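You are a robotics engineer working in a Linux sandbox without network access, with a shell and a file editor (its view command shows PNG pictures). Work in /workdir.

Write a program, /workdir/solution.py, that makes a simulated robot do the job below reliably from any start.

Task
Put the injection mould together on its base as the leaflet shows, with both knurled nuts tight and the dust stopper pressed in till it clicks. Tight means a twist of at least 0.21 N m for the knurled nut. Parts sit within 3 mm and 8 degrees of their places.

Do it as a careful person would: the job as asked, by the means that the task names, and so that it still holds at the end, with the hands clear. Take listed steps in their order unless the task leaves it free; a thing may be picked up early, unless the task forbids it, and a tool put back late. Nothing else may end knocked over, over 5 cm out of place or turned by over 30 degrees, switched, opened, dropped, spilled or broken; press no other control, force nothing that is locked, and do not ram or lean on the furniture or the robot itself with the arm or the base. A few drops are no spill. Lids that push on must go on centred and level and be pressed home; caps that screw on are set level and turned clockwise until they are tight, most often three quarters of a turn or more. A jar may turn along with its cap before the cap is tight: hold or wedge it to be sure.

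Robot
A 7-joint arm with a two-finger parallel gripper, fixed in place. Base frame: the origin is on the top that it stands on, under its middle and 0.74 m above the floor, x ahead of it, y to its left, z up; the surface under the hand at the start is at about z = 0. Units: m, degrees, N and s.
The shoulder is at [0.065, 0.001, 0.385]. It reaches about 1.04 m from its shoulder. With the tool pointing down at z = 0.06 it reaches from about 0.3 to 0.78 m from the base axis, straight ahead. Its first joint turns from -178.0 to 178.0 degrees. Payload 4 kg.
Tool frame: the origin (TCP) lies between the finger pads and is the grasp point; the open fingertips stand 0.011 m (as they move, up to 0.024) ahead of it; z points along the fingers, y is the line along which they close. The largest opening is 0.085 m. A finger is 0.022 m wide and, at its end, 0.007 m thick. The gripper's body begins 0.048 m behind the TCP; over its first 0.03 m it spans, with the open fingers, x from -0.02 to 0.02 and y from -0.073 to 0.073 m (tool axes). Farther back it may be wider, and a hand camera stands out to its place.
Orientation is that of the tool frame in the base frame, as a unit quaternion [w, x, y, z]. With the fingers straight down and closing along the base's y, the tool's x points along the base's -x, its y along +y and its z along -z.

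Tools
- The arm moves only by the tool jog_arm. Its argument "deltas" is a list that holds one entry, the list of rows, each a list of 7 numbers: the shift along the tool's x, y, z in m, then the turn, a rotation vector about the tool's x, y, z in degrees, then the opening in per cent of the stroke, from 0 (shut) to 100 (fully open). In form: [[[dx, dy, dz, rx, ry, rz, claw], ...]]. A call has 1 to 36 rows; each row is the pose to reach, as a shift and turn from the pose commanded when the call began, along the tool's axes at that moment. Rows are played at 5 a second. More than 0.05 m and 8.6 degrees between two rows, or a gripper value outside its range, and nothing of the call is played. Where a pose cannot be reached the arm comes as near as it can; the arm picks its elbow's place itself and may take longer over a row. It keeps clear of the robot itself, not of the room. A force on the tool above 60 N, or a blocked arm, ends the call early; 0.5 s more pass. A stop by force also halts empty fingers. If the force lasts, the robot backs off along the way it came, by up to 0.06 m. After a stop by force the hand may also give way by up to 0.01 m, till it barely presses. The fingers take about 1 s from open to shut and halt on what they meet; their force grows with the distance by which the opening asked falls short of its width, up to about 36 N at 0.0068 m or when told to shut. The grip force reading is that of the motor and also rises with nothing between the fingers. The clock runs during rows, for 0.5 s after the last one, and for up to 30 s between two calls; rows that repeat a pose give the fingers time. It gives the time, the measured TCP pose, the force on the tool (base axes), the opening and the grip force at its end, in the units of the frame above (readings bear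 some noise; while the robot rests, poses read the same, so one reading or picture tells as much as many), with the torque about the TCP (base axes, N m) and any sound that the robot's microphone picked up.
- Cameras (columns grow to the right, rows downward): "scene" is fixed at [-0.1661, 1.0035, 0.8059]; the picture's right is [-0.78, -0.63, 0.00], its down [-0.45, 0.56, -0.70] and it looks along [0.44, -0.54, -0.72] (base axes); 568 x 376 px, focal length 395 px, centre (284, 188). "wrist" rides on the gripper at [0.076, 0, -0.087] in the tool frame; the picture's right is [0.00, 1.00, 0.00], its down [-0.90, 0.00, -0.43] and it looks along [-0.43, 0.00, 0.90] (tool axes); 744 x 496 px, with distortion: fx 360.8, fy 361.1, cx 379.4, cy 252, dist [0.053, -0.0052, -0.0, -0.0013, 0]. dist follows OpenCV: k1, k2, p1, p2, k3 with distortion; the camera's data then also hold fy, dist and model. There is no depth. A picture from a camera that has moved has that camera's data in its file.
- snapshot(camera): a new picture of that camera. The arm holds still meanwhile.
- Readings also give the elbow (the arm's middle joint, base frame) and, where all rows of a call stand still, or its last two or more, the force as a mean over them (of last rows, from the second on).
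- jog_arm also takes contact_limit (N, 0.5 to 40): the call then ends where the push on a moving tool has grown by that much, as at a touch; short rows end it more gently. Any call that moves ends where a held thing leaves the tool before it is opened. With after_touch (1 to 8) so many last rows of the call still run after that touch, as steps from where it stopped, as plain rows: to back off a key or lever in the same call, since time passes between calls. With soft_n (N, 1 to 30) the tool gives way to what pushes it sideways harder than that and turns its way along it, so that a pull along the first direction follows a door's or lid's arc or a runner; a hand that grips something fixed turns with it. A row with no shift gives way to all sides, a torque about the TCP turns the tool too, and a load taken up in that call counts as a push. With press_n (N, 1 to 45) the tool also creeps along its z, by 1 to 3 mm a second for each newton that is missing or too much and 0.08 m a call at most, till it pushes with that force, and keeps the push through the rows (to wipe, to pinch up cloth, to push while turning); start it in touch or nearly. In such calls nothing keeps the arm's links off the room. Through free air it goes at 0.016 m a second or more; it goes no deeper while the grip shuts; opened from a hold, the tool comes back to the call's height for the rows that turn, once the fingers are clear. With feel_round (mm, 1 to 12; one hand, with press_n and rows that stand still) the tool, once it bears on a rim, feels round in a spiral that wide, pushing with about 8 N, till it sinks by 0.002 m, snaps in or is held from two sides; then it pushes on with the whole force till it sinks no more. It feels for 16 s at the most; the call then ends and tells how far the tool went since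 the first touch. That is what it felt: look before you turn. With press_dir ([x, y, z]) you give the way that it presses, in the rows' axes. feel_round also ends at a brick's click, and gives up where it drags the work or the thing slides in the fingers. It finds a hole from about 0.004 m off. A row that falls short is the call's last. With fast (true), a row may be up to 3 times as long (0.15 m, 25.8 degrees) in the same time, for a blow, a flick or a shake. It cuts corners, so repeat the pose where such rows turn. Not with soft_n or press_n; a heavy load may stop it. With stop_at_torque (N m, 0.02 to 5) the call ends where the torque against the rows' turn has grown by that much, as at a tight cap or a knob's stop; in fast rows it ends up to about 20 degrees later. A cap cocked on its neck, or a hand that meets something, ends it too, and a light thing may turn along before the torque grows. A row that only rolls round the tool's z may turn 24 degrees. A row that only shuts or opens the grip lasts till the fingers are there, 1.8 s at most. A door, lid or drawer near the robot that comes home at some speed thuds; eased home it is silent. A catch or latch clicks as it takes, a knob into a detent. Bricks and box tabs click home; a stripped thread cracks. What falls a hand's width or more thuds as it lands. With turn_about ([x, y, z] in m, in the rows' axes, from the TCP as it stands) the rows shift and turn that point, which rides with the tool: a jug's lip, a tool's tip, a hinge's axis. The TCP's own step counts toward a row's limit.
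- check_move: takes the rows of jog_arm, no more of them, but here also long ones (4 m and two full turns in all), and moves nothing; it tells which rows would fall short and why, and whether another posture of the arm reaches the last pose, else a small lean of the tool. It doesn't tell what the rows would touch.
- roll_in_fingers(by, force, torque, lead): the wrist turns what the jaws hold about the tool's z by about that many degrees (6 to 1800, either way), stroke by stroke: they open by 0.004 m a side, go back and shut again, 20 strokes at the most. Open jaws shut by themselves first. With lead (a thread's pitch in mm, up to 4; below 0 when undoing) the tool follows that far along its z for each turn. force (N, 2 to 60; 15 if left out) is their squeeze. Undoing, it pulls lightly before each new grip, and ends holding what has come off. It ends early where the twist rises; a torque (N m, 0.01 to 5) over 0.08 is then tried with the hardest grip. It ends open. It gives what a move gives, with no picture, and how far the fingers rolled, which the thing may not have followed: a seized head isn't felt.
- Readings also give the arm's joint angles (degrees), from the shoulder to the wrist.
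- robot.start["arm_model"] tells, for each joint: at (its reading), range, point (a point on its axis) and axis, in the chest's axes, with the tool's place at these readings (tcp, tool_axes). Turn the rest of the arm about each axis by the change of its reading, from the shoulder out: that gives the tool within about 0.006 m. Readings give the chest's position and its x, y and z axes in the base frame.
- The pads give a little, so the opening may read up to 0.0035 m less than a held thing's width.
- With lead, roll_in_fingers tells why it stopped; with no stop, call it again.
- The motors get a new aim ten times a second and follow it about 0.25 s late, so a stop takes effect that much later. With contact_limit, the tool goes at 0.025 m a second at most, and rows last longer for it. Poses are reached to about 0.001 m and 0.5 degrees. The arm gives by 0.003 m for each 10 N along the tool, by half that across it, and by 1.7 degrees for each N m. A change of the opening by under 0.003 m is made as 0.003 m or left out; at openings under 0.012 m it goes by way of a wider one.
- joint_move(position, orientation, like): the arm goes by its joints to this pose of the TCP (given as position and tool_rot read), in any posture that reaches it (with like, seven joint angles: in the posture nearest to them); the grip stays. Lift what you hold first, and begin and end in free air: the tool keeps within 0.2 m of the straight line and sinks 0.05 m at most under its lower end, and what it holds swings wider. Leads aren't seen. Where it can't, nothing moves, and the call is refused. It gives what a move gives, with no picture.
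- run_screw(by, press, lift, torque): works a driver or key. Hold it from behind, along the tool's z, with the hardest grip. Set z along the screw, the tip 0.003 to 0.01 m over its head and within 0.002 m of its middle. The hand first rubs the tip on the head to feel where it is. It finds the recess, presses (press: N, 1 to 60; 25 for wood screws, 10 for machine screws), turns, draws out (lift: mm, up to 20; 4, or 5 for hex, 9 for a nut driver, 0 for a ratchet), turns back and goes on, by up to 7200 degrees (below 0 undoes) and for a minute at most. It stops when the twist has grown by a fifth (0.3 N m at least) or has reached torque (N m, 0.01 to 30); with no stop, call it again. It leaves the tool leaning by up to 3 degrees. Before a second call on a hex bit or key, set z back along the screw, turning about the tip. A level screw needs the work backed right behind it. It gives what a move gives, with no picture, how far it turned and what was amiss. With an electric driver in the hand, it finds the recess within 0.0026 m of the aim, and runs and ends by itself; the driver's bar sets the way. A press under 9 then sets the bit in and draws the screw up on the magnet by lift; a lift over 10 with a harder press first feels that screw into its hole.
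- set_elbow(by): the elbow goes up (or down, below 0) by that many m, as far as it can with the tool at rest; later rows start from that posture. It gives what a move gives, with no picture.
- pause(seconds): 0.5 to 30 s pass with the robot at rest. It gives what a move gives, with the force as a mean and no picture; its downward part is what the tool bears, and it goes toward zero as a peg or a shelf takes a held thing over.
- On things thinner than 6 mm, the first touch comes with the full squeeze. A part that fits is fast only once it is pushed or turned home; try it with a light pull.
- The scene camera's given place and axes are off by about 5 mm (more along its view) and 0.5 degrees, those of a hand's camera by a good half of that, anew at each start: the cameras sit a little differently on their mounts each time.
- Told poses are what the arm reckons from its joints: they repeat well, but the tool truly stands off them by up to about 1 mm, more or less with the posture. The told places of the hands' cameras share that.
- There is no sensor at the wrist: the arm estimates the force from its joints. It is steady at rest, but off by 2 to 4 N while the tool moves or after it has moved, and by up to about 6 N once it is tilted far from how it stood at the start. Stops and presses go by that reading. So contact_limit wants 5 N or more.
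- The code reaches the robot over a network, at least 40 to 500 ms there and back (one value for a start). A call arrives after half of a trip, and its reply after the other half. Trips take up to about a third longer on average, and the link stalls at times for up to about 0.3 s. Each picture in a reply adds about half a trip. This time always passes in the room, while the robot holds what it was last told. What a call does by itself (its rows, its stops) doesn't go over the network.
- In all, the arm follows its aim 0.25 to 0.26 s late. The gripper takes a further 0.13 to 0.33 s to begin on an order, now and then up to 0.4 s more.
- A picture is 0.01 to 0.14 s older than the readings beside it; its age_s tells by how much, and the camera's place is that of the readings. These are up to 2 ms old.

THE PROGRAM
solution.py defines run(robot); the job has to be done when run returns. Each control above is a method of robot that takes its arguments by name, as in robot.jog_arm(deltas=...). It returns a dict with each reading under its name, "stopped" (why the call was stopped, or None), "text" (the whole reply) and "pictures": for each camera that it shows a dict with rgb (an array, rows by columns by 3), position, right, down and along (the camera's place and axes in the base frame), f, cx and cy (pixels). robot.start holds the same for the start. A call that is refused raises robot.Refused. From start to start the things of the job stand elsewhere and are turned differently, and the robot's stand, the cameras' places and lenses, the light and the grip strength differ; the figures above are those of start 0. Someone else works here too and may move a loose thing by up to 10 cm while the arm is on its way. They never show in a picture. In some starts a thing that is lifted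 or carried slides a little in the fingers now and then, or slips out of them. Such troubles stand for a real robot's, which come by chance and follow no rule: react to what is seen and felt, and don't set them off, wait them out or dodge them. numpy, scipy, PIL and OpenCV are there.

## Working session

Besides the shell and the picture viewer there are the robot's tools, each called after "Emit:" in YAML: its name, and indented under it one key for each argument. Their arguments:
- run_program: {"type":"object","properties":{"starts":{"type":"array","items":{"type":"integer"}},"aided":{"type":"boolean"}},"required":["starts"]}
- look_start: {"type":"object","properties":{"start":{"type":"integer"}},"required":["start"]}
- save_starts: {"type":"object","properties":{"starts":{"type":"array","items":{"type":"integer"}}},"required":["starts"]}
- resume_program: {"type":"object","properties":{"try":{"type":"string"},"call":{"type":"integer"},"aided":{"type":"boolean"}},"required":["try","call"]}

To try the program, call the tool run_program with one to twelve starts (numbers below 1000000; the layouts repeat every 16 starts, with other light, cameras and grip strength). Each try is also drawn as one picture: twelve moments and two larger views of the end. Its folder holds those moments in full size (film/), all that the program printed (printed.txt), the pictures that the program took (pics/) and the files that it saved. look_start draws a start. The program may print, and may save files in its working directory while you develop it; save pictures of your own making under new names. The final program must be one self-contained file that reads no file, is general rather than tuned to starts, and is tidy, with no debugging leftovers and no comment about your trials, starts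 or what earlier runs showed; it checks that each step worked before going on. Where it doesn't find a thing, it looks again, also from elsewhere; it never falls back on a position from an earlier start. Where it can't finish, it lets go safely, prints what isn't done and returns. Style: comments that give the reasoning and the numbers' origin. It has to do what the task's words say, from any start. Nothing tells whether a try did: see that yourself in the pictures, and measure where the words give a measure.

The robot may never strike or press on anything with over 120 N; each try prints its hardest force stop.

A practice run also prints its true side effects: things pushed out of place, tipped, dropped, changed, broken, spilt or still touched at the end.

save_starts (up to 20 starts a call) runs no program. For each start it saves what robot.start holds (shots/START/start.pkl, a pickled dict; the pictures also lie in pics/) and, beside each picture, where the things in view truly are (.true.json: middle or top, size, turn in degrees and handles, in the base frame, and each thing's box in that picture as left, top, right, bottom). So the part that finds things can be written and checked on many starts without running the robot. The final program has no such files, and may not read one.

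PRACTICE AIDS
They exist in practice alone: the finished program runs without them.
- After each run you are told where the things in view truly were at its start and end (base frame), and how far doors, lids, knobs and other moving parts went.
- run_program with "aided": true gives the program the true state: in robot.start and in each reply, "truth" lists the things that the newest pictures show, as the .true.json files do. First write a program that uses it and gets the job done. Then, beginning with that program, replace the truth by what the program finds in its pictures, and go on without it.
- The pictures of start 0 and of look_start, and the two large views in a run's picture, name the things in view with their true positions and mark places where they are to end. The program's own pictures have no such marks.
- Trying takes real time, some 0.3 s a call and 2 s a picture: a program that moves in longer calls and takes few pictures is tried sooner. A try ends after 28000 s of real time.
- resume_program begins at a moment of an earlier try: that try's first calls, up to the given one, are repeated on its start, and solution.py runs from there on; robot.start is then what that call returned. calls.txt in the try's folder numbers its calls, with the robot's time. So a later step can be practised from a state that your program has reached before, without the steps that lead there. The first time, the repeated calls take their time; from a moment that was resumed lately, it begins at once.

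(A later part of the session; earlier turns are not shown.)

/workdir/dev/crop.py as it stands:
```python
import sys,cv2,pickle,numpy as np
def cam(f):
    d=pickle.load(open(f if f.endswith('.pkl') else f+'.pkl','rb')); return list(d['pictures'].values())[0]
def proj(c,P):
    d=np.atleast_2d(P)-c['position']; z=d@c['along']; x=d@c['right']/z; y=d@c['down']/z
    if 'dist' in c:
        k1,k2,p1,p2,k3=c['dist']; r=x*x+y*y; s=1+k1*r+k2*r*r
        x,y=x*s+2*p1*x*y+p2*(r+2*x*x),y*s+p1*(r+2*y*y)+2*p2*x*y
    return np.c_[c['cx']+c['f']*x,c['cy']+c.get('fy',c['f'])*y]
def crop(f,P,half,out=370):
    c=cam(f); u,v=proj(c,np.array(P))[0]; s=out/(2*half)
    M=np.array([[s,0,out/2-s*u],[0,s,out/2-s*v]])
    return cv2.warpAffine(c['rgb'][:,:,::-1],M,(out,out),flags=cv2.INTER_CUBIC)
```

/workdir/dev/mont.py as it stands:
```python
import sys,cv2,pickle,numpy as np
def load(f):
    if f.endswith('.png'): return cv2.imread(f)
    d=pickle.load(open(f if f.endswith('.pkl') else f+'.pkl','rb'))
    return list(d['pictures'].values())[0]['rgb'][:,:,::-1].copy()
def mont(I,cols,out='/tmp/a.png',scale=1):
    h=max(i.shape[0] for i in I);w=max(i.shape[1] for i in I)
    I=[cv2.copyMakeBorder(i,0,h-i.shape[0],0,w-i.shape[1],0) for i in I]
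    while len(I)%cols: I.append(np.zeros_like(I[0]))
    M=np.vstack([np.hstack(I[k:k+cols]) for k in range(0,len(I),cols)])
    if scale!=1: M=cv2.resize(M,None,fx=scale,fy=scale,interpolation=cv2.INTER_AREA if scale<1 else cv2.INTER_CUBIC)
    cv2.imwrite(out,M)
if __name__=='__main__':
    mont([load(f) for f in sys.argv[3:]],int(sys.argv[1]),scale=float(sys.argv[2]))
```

View /tmp/a.png

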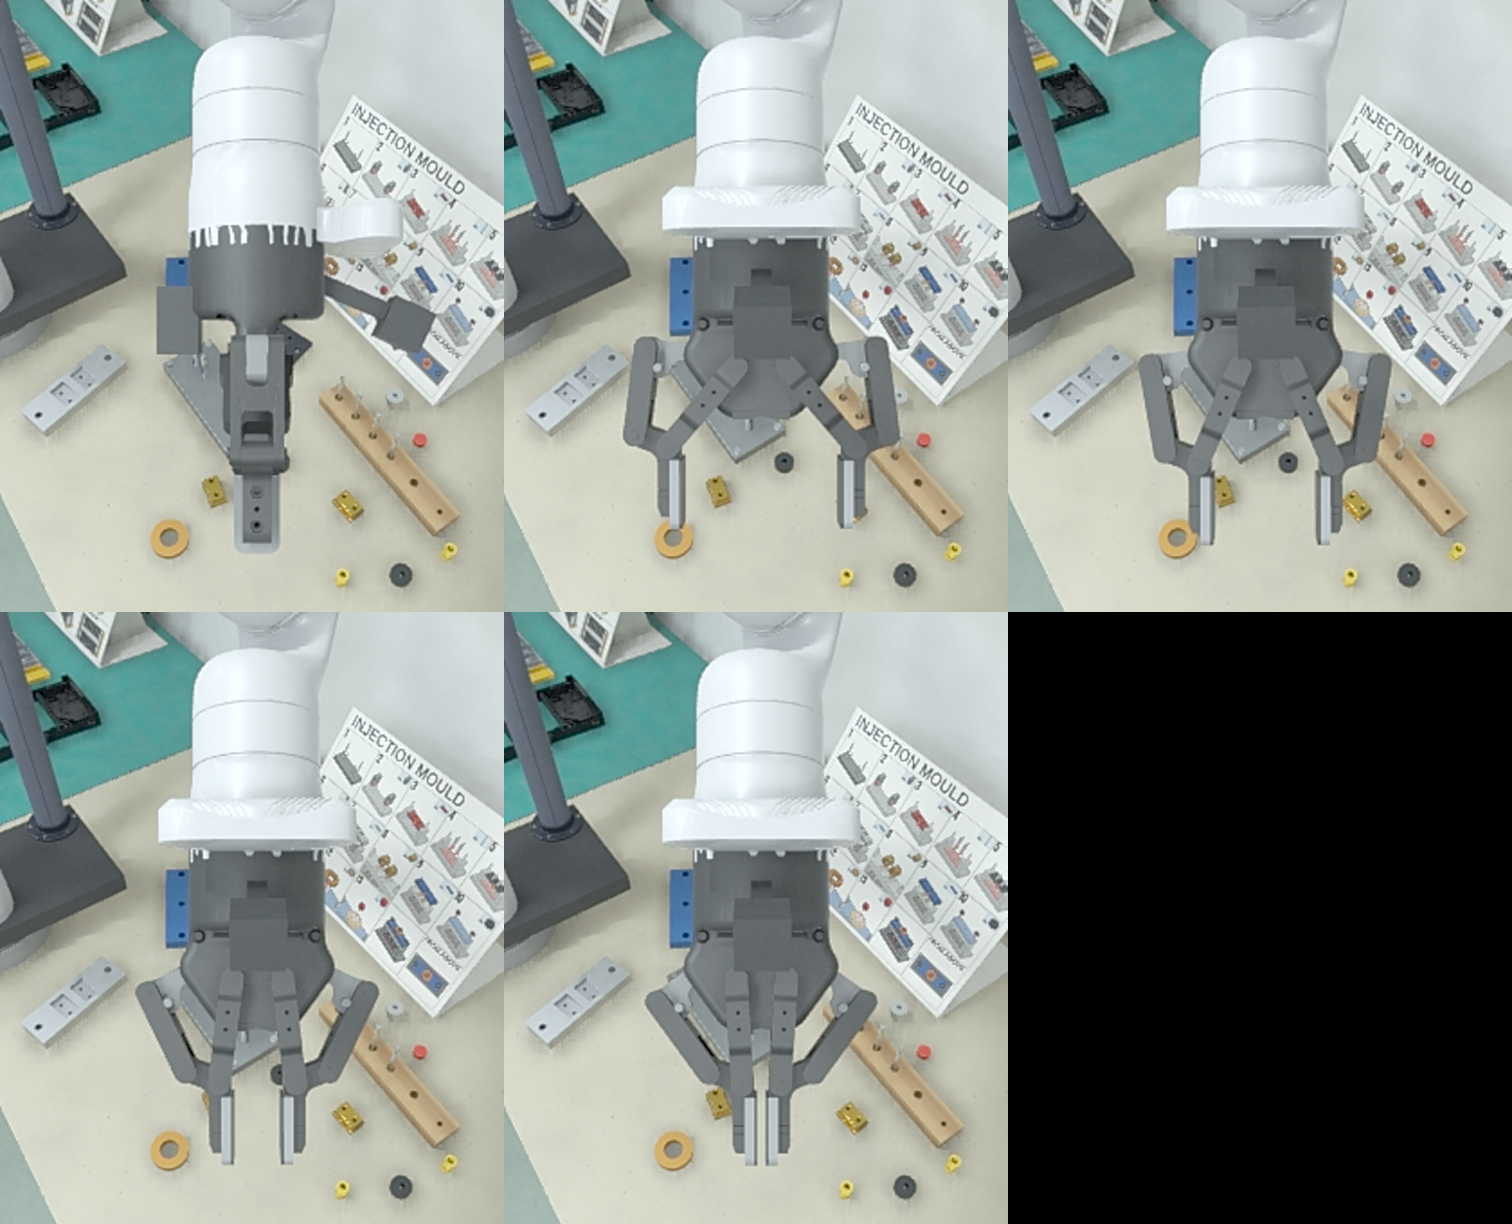

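```bash
cd /workdir/runs/006_start9; python3 - <<'E'
import sys; sys.path.insert(0,'/workdir/dev')
from crop import *; from mont import mont
from scipy.spatial.transform import Rotation as Rot
out=[]
for k,ax in ((0,0),(1,1),(3,1)):
    d=pickle.load(open(f'hand{k}.pkl','rb')); c=d['pictures']['scene']; q=d['pose']['tool_rot']; R=Rot.from_quat([*q[1:],q[0]]).as_matrix(); p=np.array(d['pose']['position'])
    s=3.0
    U,V=np.meshgrid((np.arange(600)/s-100)/1000,(np.arange(750)/s-215)/1000)
    P=p+U.reshape(-1,1)*R[:,ax]+V.reshape(-1,1)*R[:,2]
    uv=proj(c,P).reshape(750,600,2).astype('f4')
    im=cv2.remap(c['rgb'][:,:,::-1].copy(),uv[...,0],uv[...,1],cv2.INTER_CUBIC); im=(255*(im/255.)**0.6).astype(np.uint8)
    o=im.copy()
    for u in range(-100,101,10): cv2.line(o,(int((u+100)*s),0),(int((u+100)*s),750),(0,0,255) if u%50==0 else (255,200,0),1)
    for v in range(-210,40,10): cv2.line(o,(0,int((v+215)*s)),(600,int((v+215)*s)),(0,0,255) if v%50==0 else (255,200,0),1)
    out.append(cv2.addWeighted(im,.6,o,.4,0))
mont(out,3)
E
```

```text
(no output)
```

View /tmp/a.png

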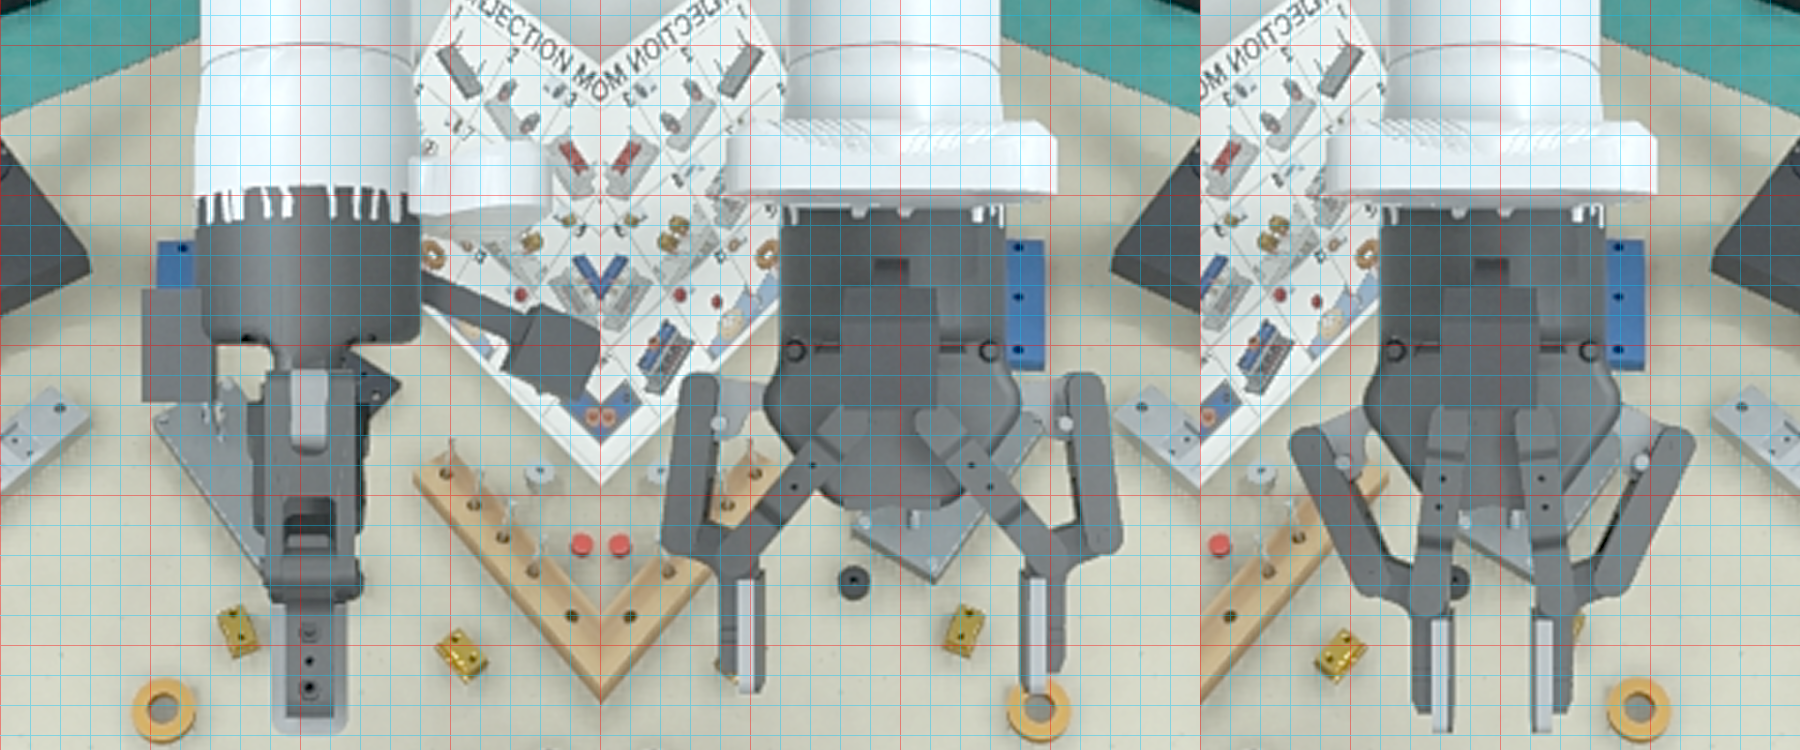

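```bash
mkdir -p /workdir/src && cd /workdir/src && cat > a_geom.py <<'E'
import itertools

import cv2
import numpy as np
from scipy.spatial.transform import Rotation

# ---------------------------------------------------------------------------------------------
# Frames. Lengths are in mm and angles in degrees; a pose is a 4 x 4 matrix.
# ---------------------------------------------------------------------------------------------
UP = np.array([0.0, 0.0, 1.0])


def frame(place=(0, 0, 0), axes=None):
    pose = np.eye(4)
    pose[:3, 3] = place
    if axes is not None:
        pose[:3, :3] = axes
    return pose


def shift(x=0.0, y=0.0, z=0.0):
    return frame((x, y, z))


def turn(x=0.0, y=0.0, z=0.0):
    """The turn by the rotation vector (x, y, z)."""
    return frame(axes=cv2.Rodrigues(np.radians([x, y, z], dtype=float))[0])


def turn_of(pose):
    return Rotation.from_matrix(pose[:3, :3]).as_rotvec(degrees=True)


def inv(pose):
    return frame(-pose[:3, :3].T @ pose[:3, 3], pose[:3, :3].T)


def apply(pose, points):
    return np.asarray(points, float) @ pose[:3, :3].T + pose[:3, 3]


def norm(vectors):
    return np.linalg.norm(vectors, axis=-1)


def yaw_of(pose):
    return np.degrees(np.arctan2(pose[1, 0], pose[0, 0]))


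def angle(a, b):
    return np.degrees(np.arctan2(norm(np.cross(a, b)), np.dot(a, b)))


def wrap(degrees, period=360.0):
    return (degrees + period / 2) % period - period / 2
E
cat > b_shape.py <<'E'


# ---------------------------------------------------------------------------------------------
# Shapes: boxes and cylinders that stand along their own z, with the edges that a camera sees.
# ---------------------------------------------------------------------------------------------
def box(length, width, z0, z1, x=0.0, y=0.0):
    return (x, y, (z0 + z1) / 2, length / 2, width / 2, (z1 - z0) / 2, 0)


def rod(diameter, z0, z1, x=0.0, y=0.0):
    return (x, y, (z0 + z1) / 2, diameter / 2, diameter / 2, (z1 - z0) / 2, 1)


def line(a, b, step, weight=1.0):
    """Edge samples, one a row: place (3), direction (3), weight."""
    a, b = np.array(a, float), np.array(b, float)
    count = max(2, round(norm(b - a) / step))
    share = (np.arange(count)[:, None] + 0.5) / count
    return np.c_[a + share * (b - a), np.tile((b - a) / norm(b - a), (count, 1)), [weight] * count]


def circle(diameter, z, x=0.0, y=0.0, weight=1.0):
    phase = np.linspace(0, 2 * np.pi, int(np.clip(1.6 * diameter, 12, 48)), endpoint=False)
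    c, s, level = np.cos(phase), np.sin(phase), np.zeros_like(phase)
    return np.c_[x + c * diameter / 2, y + s * diameter / 2, level + z, -s, c, level, level + weight]


def oblong(length, width, z, x=0.0, y=0.0, weight=1.0):
    corners = [(x + i * length / 2, y + j * width / 2, z) for i, j in ((1, 1), (-1, 1), (-1, -1), (1, -1))]
    step = np.clip((length + width) / 40, 2, 5)
    return np.vstack([line(corners[k - 1], corners[k], step, weight) for k in range(4)])


class Shape:
    """Solids (for hiding and for clearance) and marks, the rims of holes and pockets."""
    FAINT = 0.3  # weight of side and foot edges: the metal sides mirror the table

    def __init__(self, solids, marks=()):
        self.solids = np.array(solids, float)
        edges = list(marks)
        for x, y, z, a, b, h, is_rod in solids:
            for level, weight in ((z + h, 1.0), (z - h, self.FAINT)):
                edges.append(circle(2 * a, level, x, y, weight) if is_rod
                             else oblong(2 * a, 2 * b, level, x, y, weight))
            if not is_rod:
                edges += [line((x + i, y + j, z - h), (x + i, y + j, z + h), 5, self.FAINT)
                          for i in (a, -a) for j in (b, -b)]
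        self.edges = np.vstack(edges)
        self.low = (self.solids[:, :3] - self.solids[:, 3:6]).min(0)
        self.high = (self.solids[:, :3] + self.solids[:, 3:6]).max(0)
        self.middle = (self.low + self.high) / 2
        self.radius = norm(self.high - self.middle)

    def outline(self, eye):
        """The edge samples that can be seen from eye, with the flanks of the cylinders."""
        edges = [self.edges]
        for x, y, z, r, _, h, _ in self.solids[self.solids[:, 6] > 0]:
            distance = np.hypot(eye[0] - x, eye[1] - y)
            if distance > 1.5 * r:
                for side in (1, -1):
                    phase = np.arctan2(eye[1] - y, eye[0] - x) + side * np.arccos(r / distance)
                    u, v = x + r * np.cos(phase), y + r * np.sin(phase)
                    edges.append(line((u, v, z - h), (u, v, z + h), np.clip(h / 5, 1.5, 3), 0.6))
        edges = np.vstack(edges)
        return edges[~self.hides(edges[:, :3], eye, -0.15)]

    def hides(self, points, eye, grow=0.0):
        """Which of the points lie behind or in a solid, seen from eye."""
        start = points[:, None] - self.solids[:, :3]
        way = (eye - points)[:, None] + 1e-9
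        half = self.solids[:, 3:6] + grow
        one, two = (-half - start) / way, (half - start) / way
        enter, leave = np.minimum(one, two).max(2), np.maximum(one, two).min(2)
        square = (way[..., :2] ** 2).sum(2)
        nearest = -(start[..., :2] * way[..., :2]).sum(2) / square
        chord = nearest ** 2 - ((start[..., :2] ** 2).sum(2) - half[:, 0] ** 2) / square
        root, is_rod = np.sqrt(np.maximum(chord, 0)), self.solids[:, 6] > 0
        enter = np.where(is_rod, np.maximum(enter, nearest - root), enter)
        leave = np.where(is_rod, np.minimum(leave, nearest - root + 2 * root), leave)
        return (np.maximum(enter, 0) < np.minimum(leave, 1)).any(1)

    def distance(self, points):
        """How far each point is from the nearest solid; below zero inside."""
        off = np.abs(points[:, None] - self.solids[:, :3])
        out = off - self.solids[:, 3:6]
        is_rod = self.solids[:, 6] > 0
        out[:, is_rod, 0] = norm(off[:, is_rod, :2]) - self.solids[is_rod, 3]
        out[:, is_rod, 1] = -1e3
        return (norm(np.maximum(out, 0)) + np.minimum(out.max(2), 0)).min(1)


class Thing:
    def __init__(self, kind, pose):
        self.kind, self.pose, self.shape = kind, pose, SHAPES[kind]

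    @property
    def middle(self):
        return apply(self.pose, self.shape.middle)
E
cat > /workdir/dev/rect.py <<'E'
import sys; sys.path.insert(0,'/workdir/dev')
from crop import *; from mont import mont
def rect(f,c0,yaw,z,w,h,s=5,grid=True):
    c=cam(f); U,V=np.meshgrid(np.arange(int(w*s))/s-w/2,h/2-np.arange(int(h*s))/s); a=np.radians(yaw)
    P=np.c_[(c0[0]+U*np.cos(a)-V*np.sin(a)).ravel(),(c0[1]+U*np.sin(a)+V*np.cos(a)).ravel(),np.full(U.size,z)]/1000
    uv=proj(c,P).reshape(*U.shape,2).astype('f4')
    im=cv2.remap(c['rgb'][:,:,::-1].copy(),uv[...,0],uv[...,1],cv2.INTER_CUBIC); im=(255*(im/255.)**0.7).astype(np.uint8)
    o=im.copy()
    if grid:
      for u in range(-200,201,10): cv2.line(o,(int((u+w/2)*s),0),(int((u+w/2)*s),9999),(0,0,255) if u%50==0 else (255,200,0),1); cv2.line(o,(0,int((h/2-u)*s)),(9999,int((h/2-u)*s)),(0,0,255) if u%50==0 else (255,200,0),1)
    return cv2.addWeighted(im,.7,o,.3,0)
E
cd /workdir/runs/006_start9; python3 - <<'E'
import sys; sys.path.insert(0,'/workdir/dev')
from rect import *
a=rect('../004_start0/base3',(232,421),90,16,240,120,s=3); b=rect('../004_start0/core0',(117,577),-98,20,240,120,s=3)
c=rect('ret0',(325,377),17,10,240,120,s=3); d=rect('rack0',(584,382),0,24,300,150,s=2.4)
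e=rect('../004_start0/ej0',(435,539),32,12,240,120,s=3); f=rect('../004_start0/cav0',(259,628),129,18,240,120,s=3)
mont([a,b,c,d,e,f],2)
E
```

```text
(no output)
```

View /tmp/a.png

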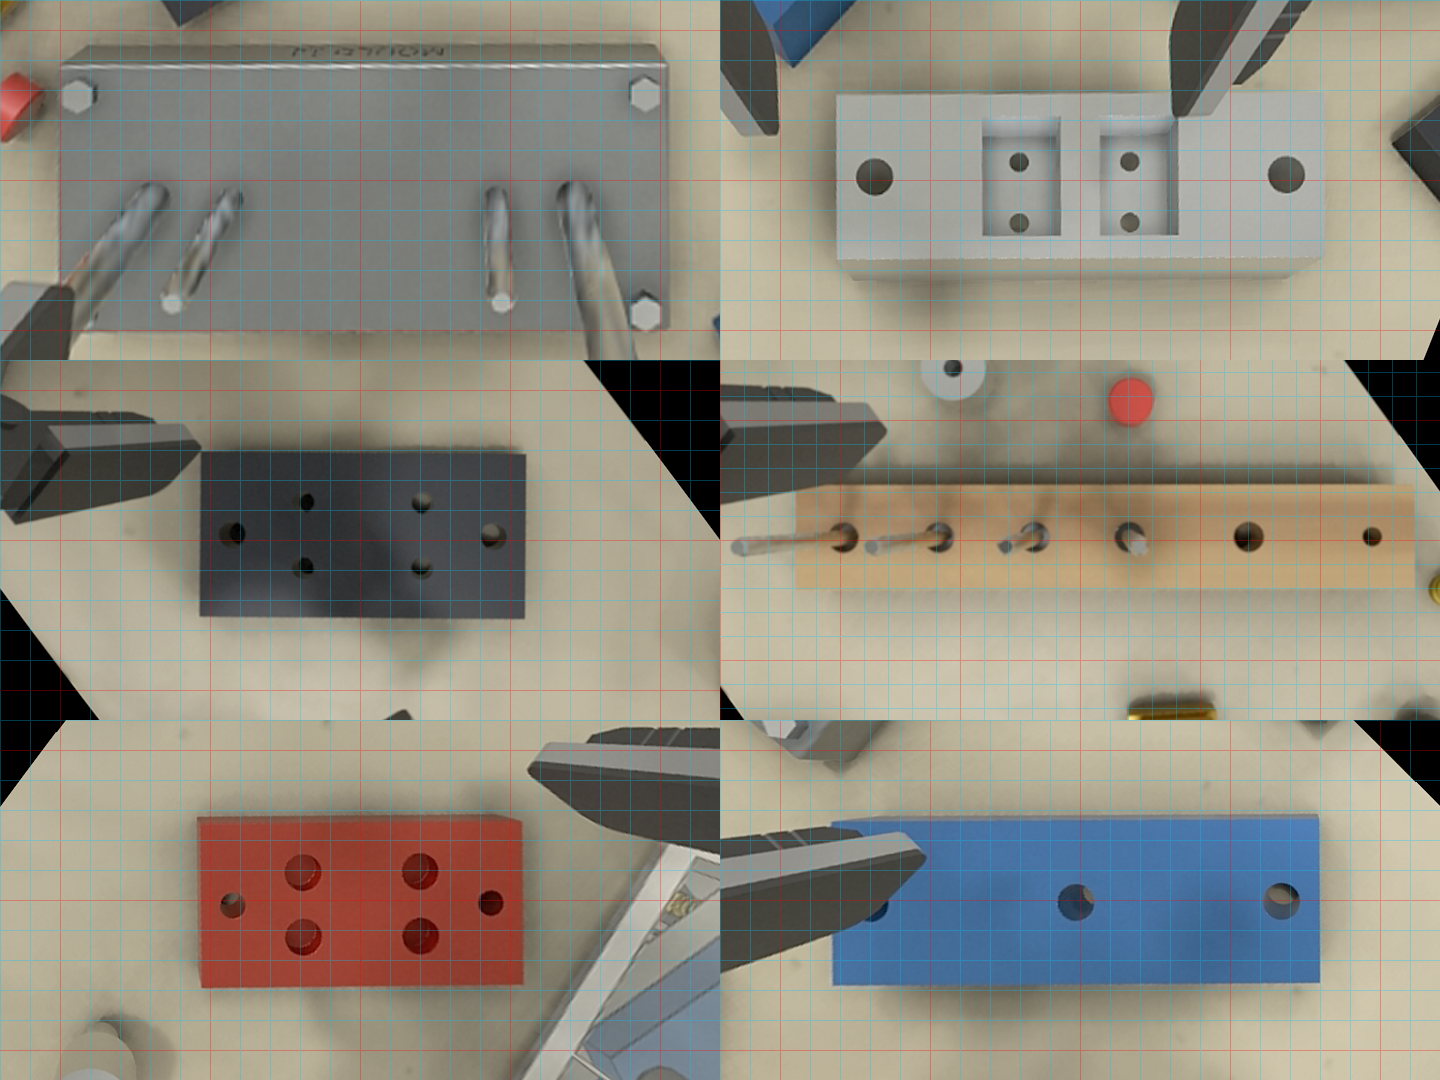

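```bash
cd /workdir/src && cat > c_parts.py <<'E'


# ---------------------------------------------------------------------------------------------
# The parts, as measured with the hand's camera. Each stands on z = 0, long side along x.
# ---------------------------------------------------------------------------------------------
POSTS, GUIDES = (-70, 70), (-44, 44)
PINS = [(x, y) for x in (-20, 20) for y in (-11, 11)]
RACK_HOLES = (-110, -70, -30, 10)


def make_shapes(D):
  g = D.get
  return {
    "base": Shape([box(g('bl',206), g('bw',90), 0, g('bh',16))]
                  + [rod(g('pd',12), g('bh',16), g('ph',106), x*g('px',70)/70) for x in POSTS]
                  + [rod(g('sd',8), g('ph',106), g('sh',120), x*g('px',70)/70) for x in POSTS]
                  + [rod(g('gd',8), g('bh',16), g('gh',62), x*g('gx',44)/44) for x in GUIDES]
                  + [rod(g('hd',10), g('bh',16), g('hh',20), x*g('hx',95), y*g('hy',37)) for x in (-1, 1) for y in (-1, 1)]),
    "rack": Shape([box(g('kl',260), g('kw',44), 0, g('kh',24))], [circle(g('k1',12.6), g('kh',24), x+g('kx',0)) for x in RACK_HOLES]
                  + [circle(g('k2',12.6), g('kh',24), g('kx2',60)), circle(g('k3',8), g('kh',24), g('kx3',112))]),
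    "spacer": Shape([box(26, 56, 0, 52)], [circle(g('sp',12.6), 52)]),
    "ejector": Shape([box(110, 56, 0, 12)], [circle(g('e1',8.6), 12, x*g('ex',44)/44) for x in GUIDES]
                     + [circle(g('e2',12.6), 12, x*g('epx',20)/20, y*g('epy',11)/11) for x, y in PINS]
                     + [circle(g('e2',12.6), g('ez',7), x, y, 0.3)[:0] for x, y in PINS]),
    "pin": Shape([rod(12, 0, 5), rod(g('nd',6), 5, g('nh',74))], [circle(g('nt',4.5), 76)]),
    "retainer": Shape([box(110, 56, 0, 10)], [circle(g('r1',8.6), 10, x) for x in GUIDES]
                      + [circle(g('r2',7), 10, x, y) for x, y in PINS]),
    "spring": Shape([rod(g('so',16), 0, g('sl',29))], [circle(g('si',9), g('sl',29))]),
    "core": Shape([box(166, 56, 0, 20)], [circle(g('c1',12.6), 20, x*g('cx',70)/70) for x in POSTS]
                  + [oblong(g('cl',26.6), g('cw',40.6), 20, x) for x in (-20, 20)]+[circle(g('c2',7), g('cz',10), x, y) for x, y in PINS]),
    "insert": Shape([box(26, 40, 0, g('iz',10)), box(g('il',20), g('iw',34), g('iz',10), 20)], [circle(g('ih',7), 20, 0, y) for y in (-11, 11)]),
    "cavity": Shape([box(166, 56, 0, 18)], [circle(g('v1',12.6), 18, x) for x in POSTS] + [circle(g('v2',12.6), 18)]),
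    "nut": Shape([rod(g('uo',29.6), 0, 16)], [circle(g('ui',8.6), 16)]),
    "bush": Shape([rod(g('b1',12), 0, g('bz',16)), rod(26, g('bz',16), 34)], [circle(g('b2',7.5), 34)]),
    "ring": Shape([rod(52, 0, 12)], [circle(g('gi',26.6), 12)]),
    "stopper": Shape([rod(g('t1',7), 0, g('tz',8)), rod(g('t2',18), g('tz',8), g('th',20))]),
  }
SHAPES = make_shapes({})
E
cat > d_hand.py <<'E'


# ---------------------------------------------------------------------------------------------
# The hand, in the tool frame, as measured in side views.
# ---------------------------------------------------------------------------------------------
def fingertip(opening):
    """How far the fingertips stand ahead of the TCP: they swing on links 57 mm long."""
    return np.sqrt(57.15 ** 2 - (opening / 2 - 5.2) ** 2) - 32.3


def hand_shape(opening):
    tip, inner = fingertip(opening), opening / 2
    solids = [box(39, 60, -103, -48), box(39, 146, -95, -62), rod(78, -330, -103),
              box(24, 36, -122, -85, x=-43),    # fitting opposite the camera
              box(34, 30, -115, -86, x=82),     # camera
              box(32, 12, -126, -103, x=54),    # its bracket
              box(46, 94, -172, -140, x=58)]    # housing on the wrist
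    for side in (1, -1):
        solids += [box(22, 7.5, tip - 7, tip, y=side * (inner + 3.75)),
                   box(22, 13, tip - 40, tip - 7, y=side * (inner + 6.5)),
                   box(30, 32, tip - 56, tip - 39, y=side * (inner + 15.5)),
                   box(39, 80 - inner / 2, -64, tip - 50, y=side * (36 + inner / 4))]
    return Shape(solids)
E
cat > e_fit.py <<'E'


# ---------------------------------------------------------------------------------------------
# Pictures, and fitting the shapes' edges to them.
# ---------------------------------------------------------------------------------------------
class Mount:
    """Where the camera truly sits, from where it is told to sit."""

    def __init__(self):
        self.error = np.eye(4)


class Picture:
    def __init__(self, data, mount=None, tool=None, opening=85.0):
        self.rgb = np.asarray(data["rgb"], np.float32)
        axes = Rotation.from_matrix(np.c_[data["right"], data["down"], data["along"]]).as_matrix()
        self.told = frame(1000 * np.array(data["position"]), axes)
        self.mount = mount or Mount()
        self.focal = np.array([data["f"], data.get("fy", data["f"])])
        self.centre = np.array([data["cx"], data["cy"]])
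        self.lens = np.array(data.get("dist", np.zeros(5)), float)
        self.size = np.array(self.rgb.shape[1::-1])
        self.tool, self.hand = tool, hand_shape(opening)

    @property
    def pose(self):
        return self.told @ self.mount.error

    @property
    def eye(self):
        return self.pose[:3, 3]

    def project(self, points):
        local = apply(inv(self.pose), points)
        # Points behind the camera or far to its side are sent well out of the picture.
        x, y = np.moveaxis(np.clip(local[..., :2] / np.maximum(local[..., 2:], 1e-3), -1.6, 1.6), -1, 0)
        k1, k2, p1, p2, k3 = self.lens
        r = x * x + y * y
        gain = 1 + r * (k1 + r * (k2 + r * k3))
        return self.centre + self.focal * np.stack([x * gain + 2 * p1 * x * y + p2 * (r + 2 * x * x),
                                                    y * gain + 2 * p2 * x * y + p1 * (r + 2 * y * y)], -1)

    def rays(self, pixels):
        flat = (np.array(pixels, float).reshape(-1, 1, 2) - self.centre) / self.focal
        flat = cv2.undistortPoints(flat, np.eye(3), self.lens).reshape(-1, 2)
        return np.c_[flat, np.ones(len(flat))] @ self.pose[:3, :3].T

    def on_level(self, pixels, z=0.0):
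        rays = self.rays(pixels)
        return self.eye + rays * (z - self.eye[2]) / np.minimum(rays[:, 2:], -1e-3)

    def sample(self, pixels, image=None):
        pixels = np.asarray(pixels, np.float32)
        return cv2.remap(self.rgb if image is None else image, pixels[..., 0], pixels[..., 1],
                         cv2.INTER_LINEAR, borderMode=cv2.BORDER_REPLICATE)

    def sees(self, points, others=()):
        """Which points are in the picture and hidden neither by the hand nor by other things."""
        pixels = self.project(points)
        seen = ((pixels > 4) & (pixels < self.size - 5)).all(1)
        if self.tool is not None:
            into = inv(self.tool)
            eye = apply(into, self.eye)
            local = apply(into, points)
            # The ray is cut short of the eye, which lies in the camera's own box.
            seen &= ~self.hand.hides(local, eye + 0.0, 1.0)
        for other in others:
            into = inv(other.pose)
            seen &= ~other.shape.hides(apply(into, points), apply(into, self.eye), -0.1)
        return seen

    def find_edges(self, thing, reach, others):
        """Looks across each edge of the thing, reach pixels either way, for a step in colour.

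        Returns the edge points, the pixels per mm that they move across the edge, how many
        pixels off the step lies, how clear it is (0 to 1) and the points' own weights.
        """
        edges = thing.shape.outline(apply(inv(thing.pose), self.eye))
        points = apply(thing.pose, edges[:, :3])
        seen = self.sees(points, others)
        edges, points = edges[seen], points[seen]
        if not len(points):
            return points, points, np.zeros(0), np.zeros(0), np.zeros(0)
        pixels = self.project(points)
        slope = np.stack([self.project(points + 0.1 * axis) - pixels for axis in np.eye(3)], 2) / 0.1
        along = np.einsum("nij,nj->ni", slope, edges[:, 3:6] @ thing.pose[:3, :3].T)
        along /= norm(along)[:, None] + 1e-9
        across = along[:, ::-1] * (1, -1)
        steps = np.arange(-reach - 1.5, reach + 1.6, 0.5)
        track = pixels[:, None] + steps[:, None] * across[:, None]
        colour = sum(self.sample(track + k * along[:, None]) for k in (-1, 0, 1)) / 3
        change = norm(colour[:, 4:] - colour[:, :-4] + colour[:, 3:-1] - colour[:, 1:-3])
        steps = steps[2:-2]
        # Steps count by their share of the brightness there, so dark parts do as well as bright.
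        contrast = change / (norm(colour[:, 2:-2]) + 60)
        peak = (change[:, 1:-1] >= change[:, :-2]) & (change[:, 1:-1] >= change[:, 2:])
        clear = (contrast ** 2 / (contrast ** 2 + 0.12 ** 2))[:, 1:-1] * peak
        merit = clear * contrast[:, 1:-1] ** 0.3 * np.exp(-0.7 * (steps[1:-1] / reach) ** 2)
        best, rows = merit.argmax(1), np.arange(len(points))
        before, at, after = (change[rows, best + k] for k in range(3))
        between = np.clip((after - before) / (4 * at - 2 * before - 2 * after + 1e-6), -0.5, 0.5)
        return (points, np.einsum("ni,nij->nj", across, slope), steps[best + 1] + 0.5 * between,
                clear[rows, best], edges[:, 6])


def near_line_of_sight(thing, others, eye):
    """Those of the other things that may stand between the eye and the thing."""
    way = eye - thing.middle
    found = []
    for other in others:
        off = other.middle - thing.middle
        miss = norm(off - way * np.clip(off @ way / (way @ way), 0, 1))
        if other is not thing and miss < other.shape.radius + thing.shape.radius:
            found.append(other)
    return found


def fit(things, pictures, play, others=(), reaches=(5, 4, 3, 2, 2, 1.5), axes=None, mount=None):
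    """Moves the things till their edges lie on those in the pictures (robust Gauss-Newton).

    play: how far each may be off, as standard deviations along and about x, y, z of the base
    frame or of the given axes. With mount, the camera's seat on the hand is fitted as well.
    Returns, for each thing, the share of its visible edges that were found, and their number.
    """
    axes = np.eye(3) if axes is None else axes
    spread = np.tile(play, len(things)).astype(float)
    if mount:
        spread = np.r_[spread, 5, 5, 5, 0.6, 0.6, 0.6]  # twice the error that the task states
    moved = np.zeros(len(spread))
    for reach in reaches:
        rows, offs, weights, owners, nominal = [], [], [], [], []
        for picture, (k, thing) in itertools.product(pictures, enumerate(things)):
            hiding = near_line_of_sight(thing, {*others, *things}, picture.eye)
            points, slope, off, clear, weight = picture.find_edges(thing, reach, hiding)
            row = np.zeros((len(points), len(spread)))
            spin = np.radians(np.cross(points - thing.middle, slope))
            row[:, 6 * k:6 * k + 6] = np.c_[slope @ axes, spin @ axes]
            if mount:
                camera = picture.pose[:3, :3]
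                spin = np.radians(np.cross(points - picture.eye, slope))
                row[:, -6:] = -np.c_[slope @ camera, spin @ camera]
            rows.append(row)
            offs.append(off)
            weights.append(clear * weight)
            nominal.append(weight)
            owners.append(np.full(len(points), k))
        rows, offs, weights, owners, nominal = map(np.concatenate, (rows, offs, weights, owners, nominal))
        step = np.zeros(len(spread))
        for scale in np.array([1.0, 0.6, 0.4, 0.3, 0.3]) * reach:
            weight = weights / (1 + ((offs - rows @ step) / scale) ** 2) ** 2
            step = np.linalg.solve(rows.T @ (rows * weight[:, None]) + np.diag(spread ** -2),
                                   rows.T @ (weight * offs) - moved * spread ** -2)
        moved += step
        for k, thing in enumerate(things):
            slide, spin = axes @ step[6 * k:6 * k + 3], axes @ step[6 * k + 3:6 * k + 6]
            thing.pose = shift(*(thing.middle + slide)) @ turn(*spin) @ shift(*-thing.middle) @ thing.pose
        if mount:
            mount.error = mount.error @ shift(*step[-6:-3]) @ turn(*step[-3:])
    found = weights * np.exp(-((offs - rows @ step) / 1.0) ** 2)
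    return [(found[owners == k].sum() / (nominal[owners == k].sum() + 3), nominal[owners == k].sum())
            for k in range(len(things))]
E
python3 - <<'E'
import re
s=open('/workdir/src/d_hand.py').read()
s=s.replace('''def hand_shape(opening):
    tip, inner = fingertip(opening), opening / 2
    solids = [box(39, 60, -103, -48), box(39, 146, -95, -62), rod(78, -330, -103),
              box(24, 36, -122, -85, x=-43),    # fitting opposite the camera
              box(34, 30, -115, -86, x=82),     # camera
              box(32, 12, -126, -103, x=54),    # its bracket
              box(46, 94, -172, -140, x=58)]    # housing on the wrist
''','''WRIST = [rod(78, -330, -103),
         box(24, 36, -122, -85, x=-43),    # fitting opposite the camera
         box(34, 30, -115, -86, x=82),     # camera
         box(32, 12, -126, -103, x=54),    # its bracket
         box(46, 94, -172, -140, x=58)]    # housing on the wrist


def gripper_solids(opening):
    tip, inner = fingertip(opening), opening / 2
    solids = [box(39, 60, -103, -48), box(39, 146, -95, -62)]
''').replace("    return Shape(solids)","    return solids")
open('/workdir/src/d_hand.py','w').write(s)
s=open('/workdir/src/e_fit.py').read()
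s=s.replace("hand_shape(opening)","Shape(gripper_solids(opening))").replace('''            eye = apply(into, self.eye)
            local = apply(into, points)
            # The ray is cut short of the eye, which lies in the camera's own box.
            seen &= ~self.hand.hides(local, eye + 0.0, 1.0)
''','''            seen &= ~self.hand.hides(apply(into, points), apply(into, self.eye), 1.0)
''')
open('/workdir/src/e_fit.py','w').write(s)
E
cat > /workdir/dev/eng.py <<'E'
import glob,pickle,sys,os
for _f in sorted(glob.glob('/workdir/src/[a-z]_*.py')): exec(compile(open(_f).read(),_f,'exec'))
sys.path.insert(0,'/workdir/dev')
from mont import mont
np.set_printoptions(precision=2,suppress=True,linewidth=200)
NOM=frame((75.5,0.8,-85.6),Rotation.from_matrix(np.c_[[0,1,0],[-0.9026,0,-0.4304],[-0.4304,0,0.9026]]).as_matrix())
def lp(f,mount):
    d=pickle.load(open(f if f.endswith('.pkl') else f+'.pkl','rb')); c=d['pictures']['wrist']
    p=Picture(c,mount,None,d.get('pose',d).get('width',0.085)*1000); p.tool=p.told@inv(NOM); p.name=f; return p
def T(kind,x,y,yaw=0,z=0): return Thing(kind,shift(x,y,z)@turn(z=yaw))
def draw(p,things,others=(),s=2,box=None,gamma=0.75):
    im=(255*(p.rgb[:,:,::-1]/255)**gamma).astype(np.uint8); im=cv2.resize(im,None,fx=s,fy=s,interpolation=cv2.INTER_CUBIC); U=[]
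    for t in things:
        e=t.shape.outline(apply(inv(t.pose),p.eye)); P=apply(t.pose,e[:,:3]); ok=p.sees(P,[o for o in {*things,*others} if o is not t])
        uv=p.project(P[ok]); U.append(uv)
        for u in uv: cv2.circle(im,tuple(((u+.5)*s*16-8).astype(int)),int(16*max(1,s/3)),(0,255,0),-1,cv2.LINE_AA,4)
    if box and len(np.vstack(U)):
        U=np.vstack(U); lo=np.maximum(U.min(0)-12,0)*s; hi=(U.max(0)+12)*s
        im=im[int(lo[1]):int(hi[1]),int(lo[0]):int(hi[0])]; k=box/max(im.shape[:2]); im=cv2.resize(im,None,fx=k,fy=k,interpolation=cv2.INTER_AREA)
    return im
E
cd /workdir/runs/004_start0; cat > /tmp/c.py <<'E'
exec(open('/workdir/dev/eng.py').read())
m=Mount()
P=[lp(f'base{k}',m) for k in range(8)]+[lp(n+k,m) for n in('core','cav','ej','ret') for k in '01']
th=[T('ejector',435,539,32),T('retainer',129,391,122),T('core',117,577,-98),T('cavity',259,628,129)]
print(fit(th,P,(3,3,.3,.05,.05,2),reaches=(12,10,8,6,5,4,3,2,2,1.5),mount=m))
print(m.error[:3,3],turn_of(m.error))
for t in th: print(t.kind,t.pose[:3,3],yaw_of(t.pose))
for p in P:
    out=[]
    for t in th:
        u=Thing(t.kind,t.pose.copy()); q=fit([u],[p],(3,3,.01,.01,.01,2),reaches=(3,2,2))[0]
        if q[1]>80: out.append(f'{t.kind} {(u.pose-t.pose)[:2,3]} {yaw_of(u.pose)-yaw_of(t.pose):.2f} q{q[0]:.2f}')
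    print(p.name,*out)
b=T('base',237.5,421,90); print(fit([b],P[:8],(3,3,.3,.05,.05,2),reaches=(8,6,5,4,3,2,2)),b.pose[:3,3],yaw_of(b.pose))
pickle.dump((m.error,[(t.kind,t.pose) for t in th+[b]]),open('/workdir/dev/cal0.pkl','wb'))
mont([draw(P[k],[b],box=740,s=3) for k in (7,1,3,5)],2)
E
python3 /tmp/c.py
```

```text
[(np.float64(0.8400198496609129), np.float64(1353.8)), (np.float64(0.8339533215722397), np.float64(1651.7)), (np.float64(0.7902277875071171), np.float64(2588.5)), (np.float64(0.8622969917713574), np.float64(1278.3000000000002))]
[ 0.52 -1.88 -4.65] [-0.08  0.2   0.17]
ejector [434.85 539.17  -0.13] 32.381511382758426
retainer [128.13 390.91   0.14] 121.66955936773886
core [116.82 577.29   0.25] -97.89397221059475
cavity [258.72 628.13   0.15] 129.2271372718684
base0 ejector [-0.2 -0.1] -0.01 q0.85 retainer [ 0.15 -0.13] -0.01 q0.93 core [ 0.27 -0.2 ] -0.02 q0.85
base1 ejector [0.14 0.11] 0.03 q0.89 retainer [-0.03  0.03] -0.05 q0.80 core [0.04 0.2 ] -0.01 q0.77 cavity [0.17 0.23] -0.00 q0.84
base2 ejector [-0.03 -0.31] -0.01 q0.90 retainer [-0.08 -0.25] 0.01 q0.79 core [-0.16 -0.1 ] 0.03 q0.80 cavity [ 0.09 -0.09] -0.13 q0.77
base3 retainer [0.06 0.05] 0.02 q0.82 core [ 0.08 -0.13] 0.04 q0.83 cavity [-0.    0.02] -0.04 q0.90
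base4 ejector [0.3  0.18] 0.02 q0.88 retainer [-0.11  0.17] 0.09 q0.77 core [0.03 0.1 ] -0.04 q0.82 cavity [0.05 0.29] 0.00 q0.88
base5 ejector [-0.06  0.06] 0.09 q0.88 retainer [-0.23  0.2 ] -0.03 q0.88 core [-0.07  0.04] -0.04 q0.73
base6 retainer [-0.14 -0.02] -0.03 q0.95 core [-0.07  0.02] 0.02 q0.85
base7 ejector [ 0.07 -0.41] 0.03 q0.66 retainer [ 0.15 -0.28] 0.04 q0.87 core [ 0.04 -0.27] 0.03 q0.79 cavity [-0.06 -0.15] -0.04 q0.91
core0 core [0.03 0.1 ] -0.02 q0.78
core1 core [-0.09 -0.04] 0.00 q0.80
cav0 cavity [ 0.07 -0.11] -0.01 q0.90
cav1 core [ 0.1  -0.03] 0.09 q0.84 cavity [ 0.   -0.04] 0.00 q0.90
ej0 ejector [0.03 0.1 ] 0.01 q0.89
ej1 ejector [-0.07 -0.1 ] -0.03 q0.87 cavity [0.02 0.11] -0.02 q0.90
ret0 retainer [ 0.06 -0.11] -0.05 q0.89 core [0.11 0.11] -0.04 q0.79
ret1 retainer [0.02 0.23] 0.00 q0.81 core [0.09 0.19] -0.03 q0.88
[(np.float64(0.49361090563029), np.float64(3247.2))] [234.85 424.02   1.61] 89.99688678089768
```

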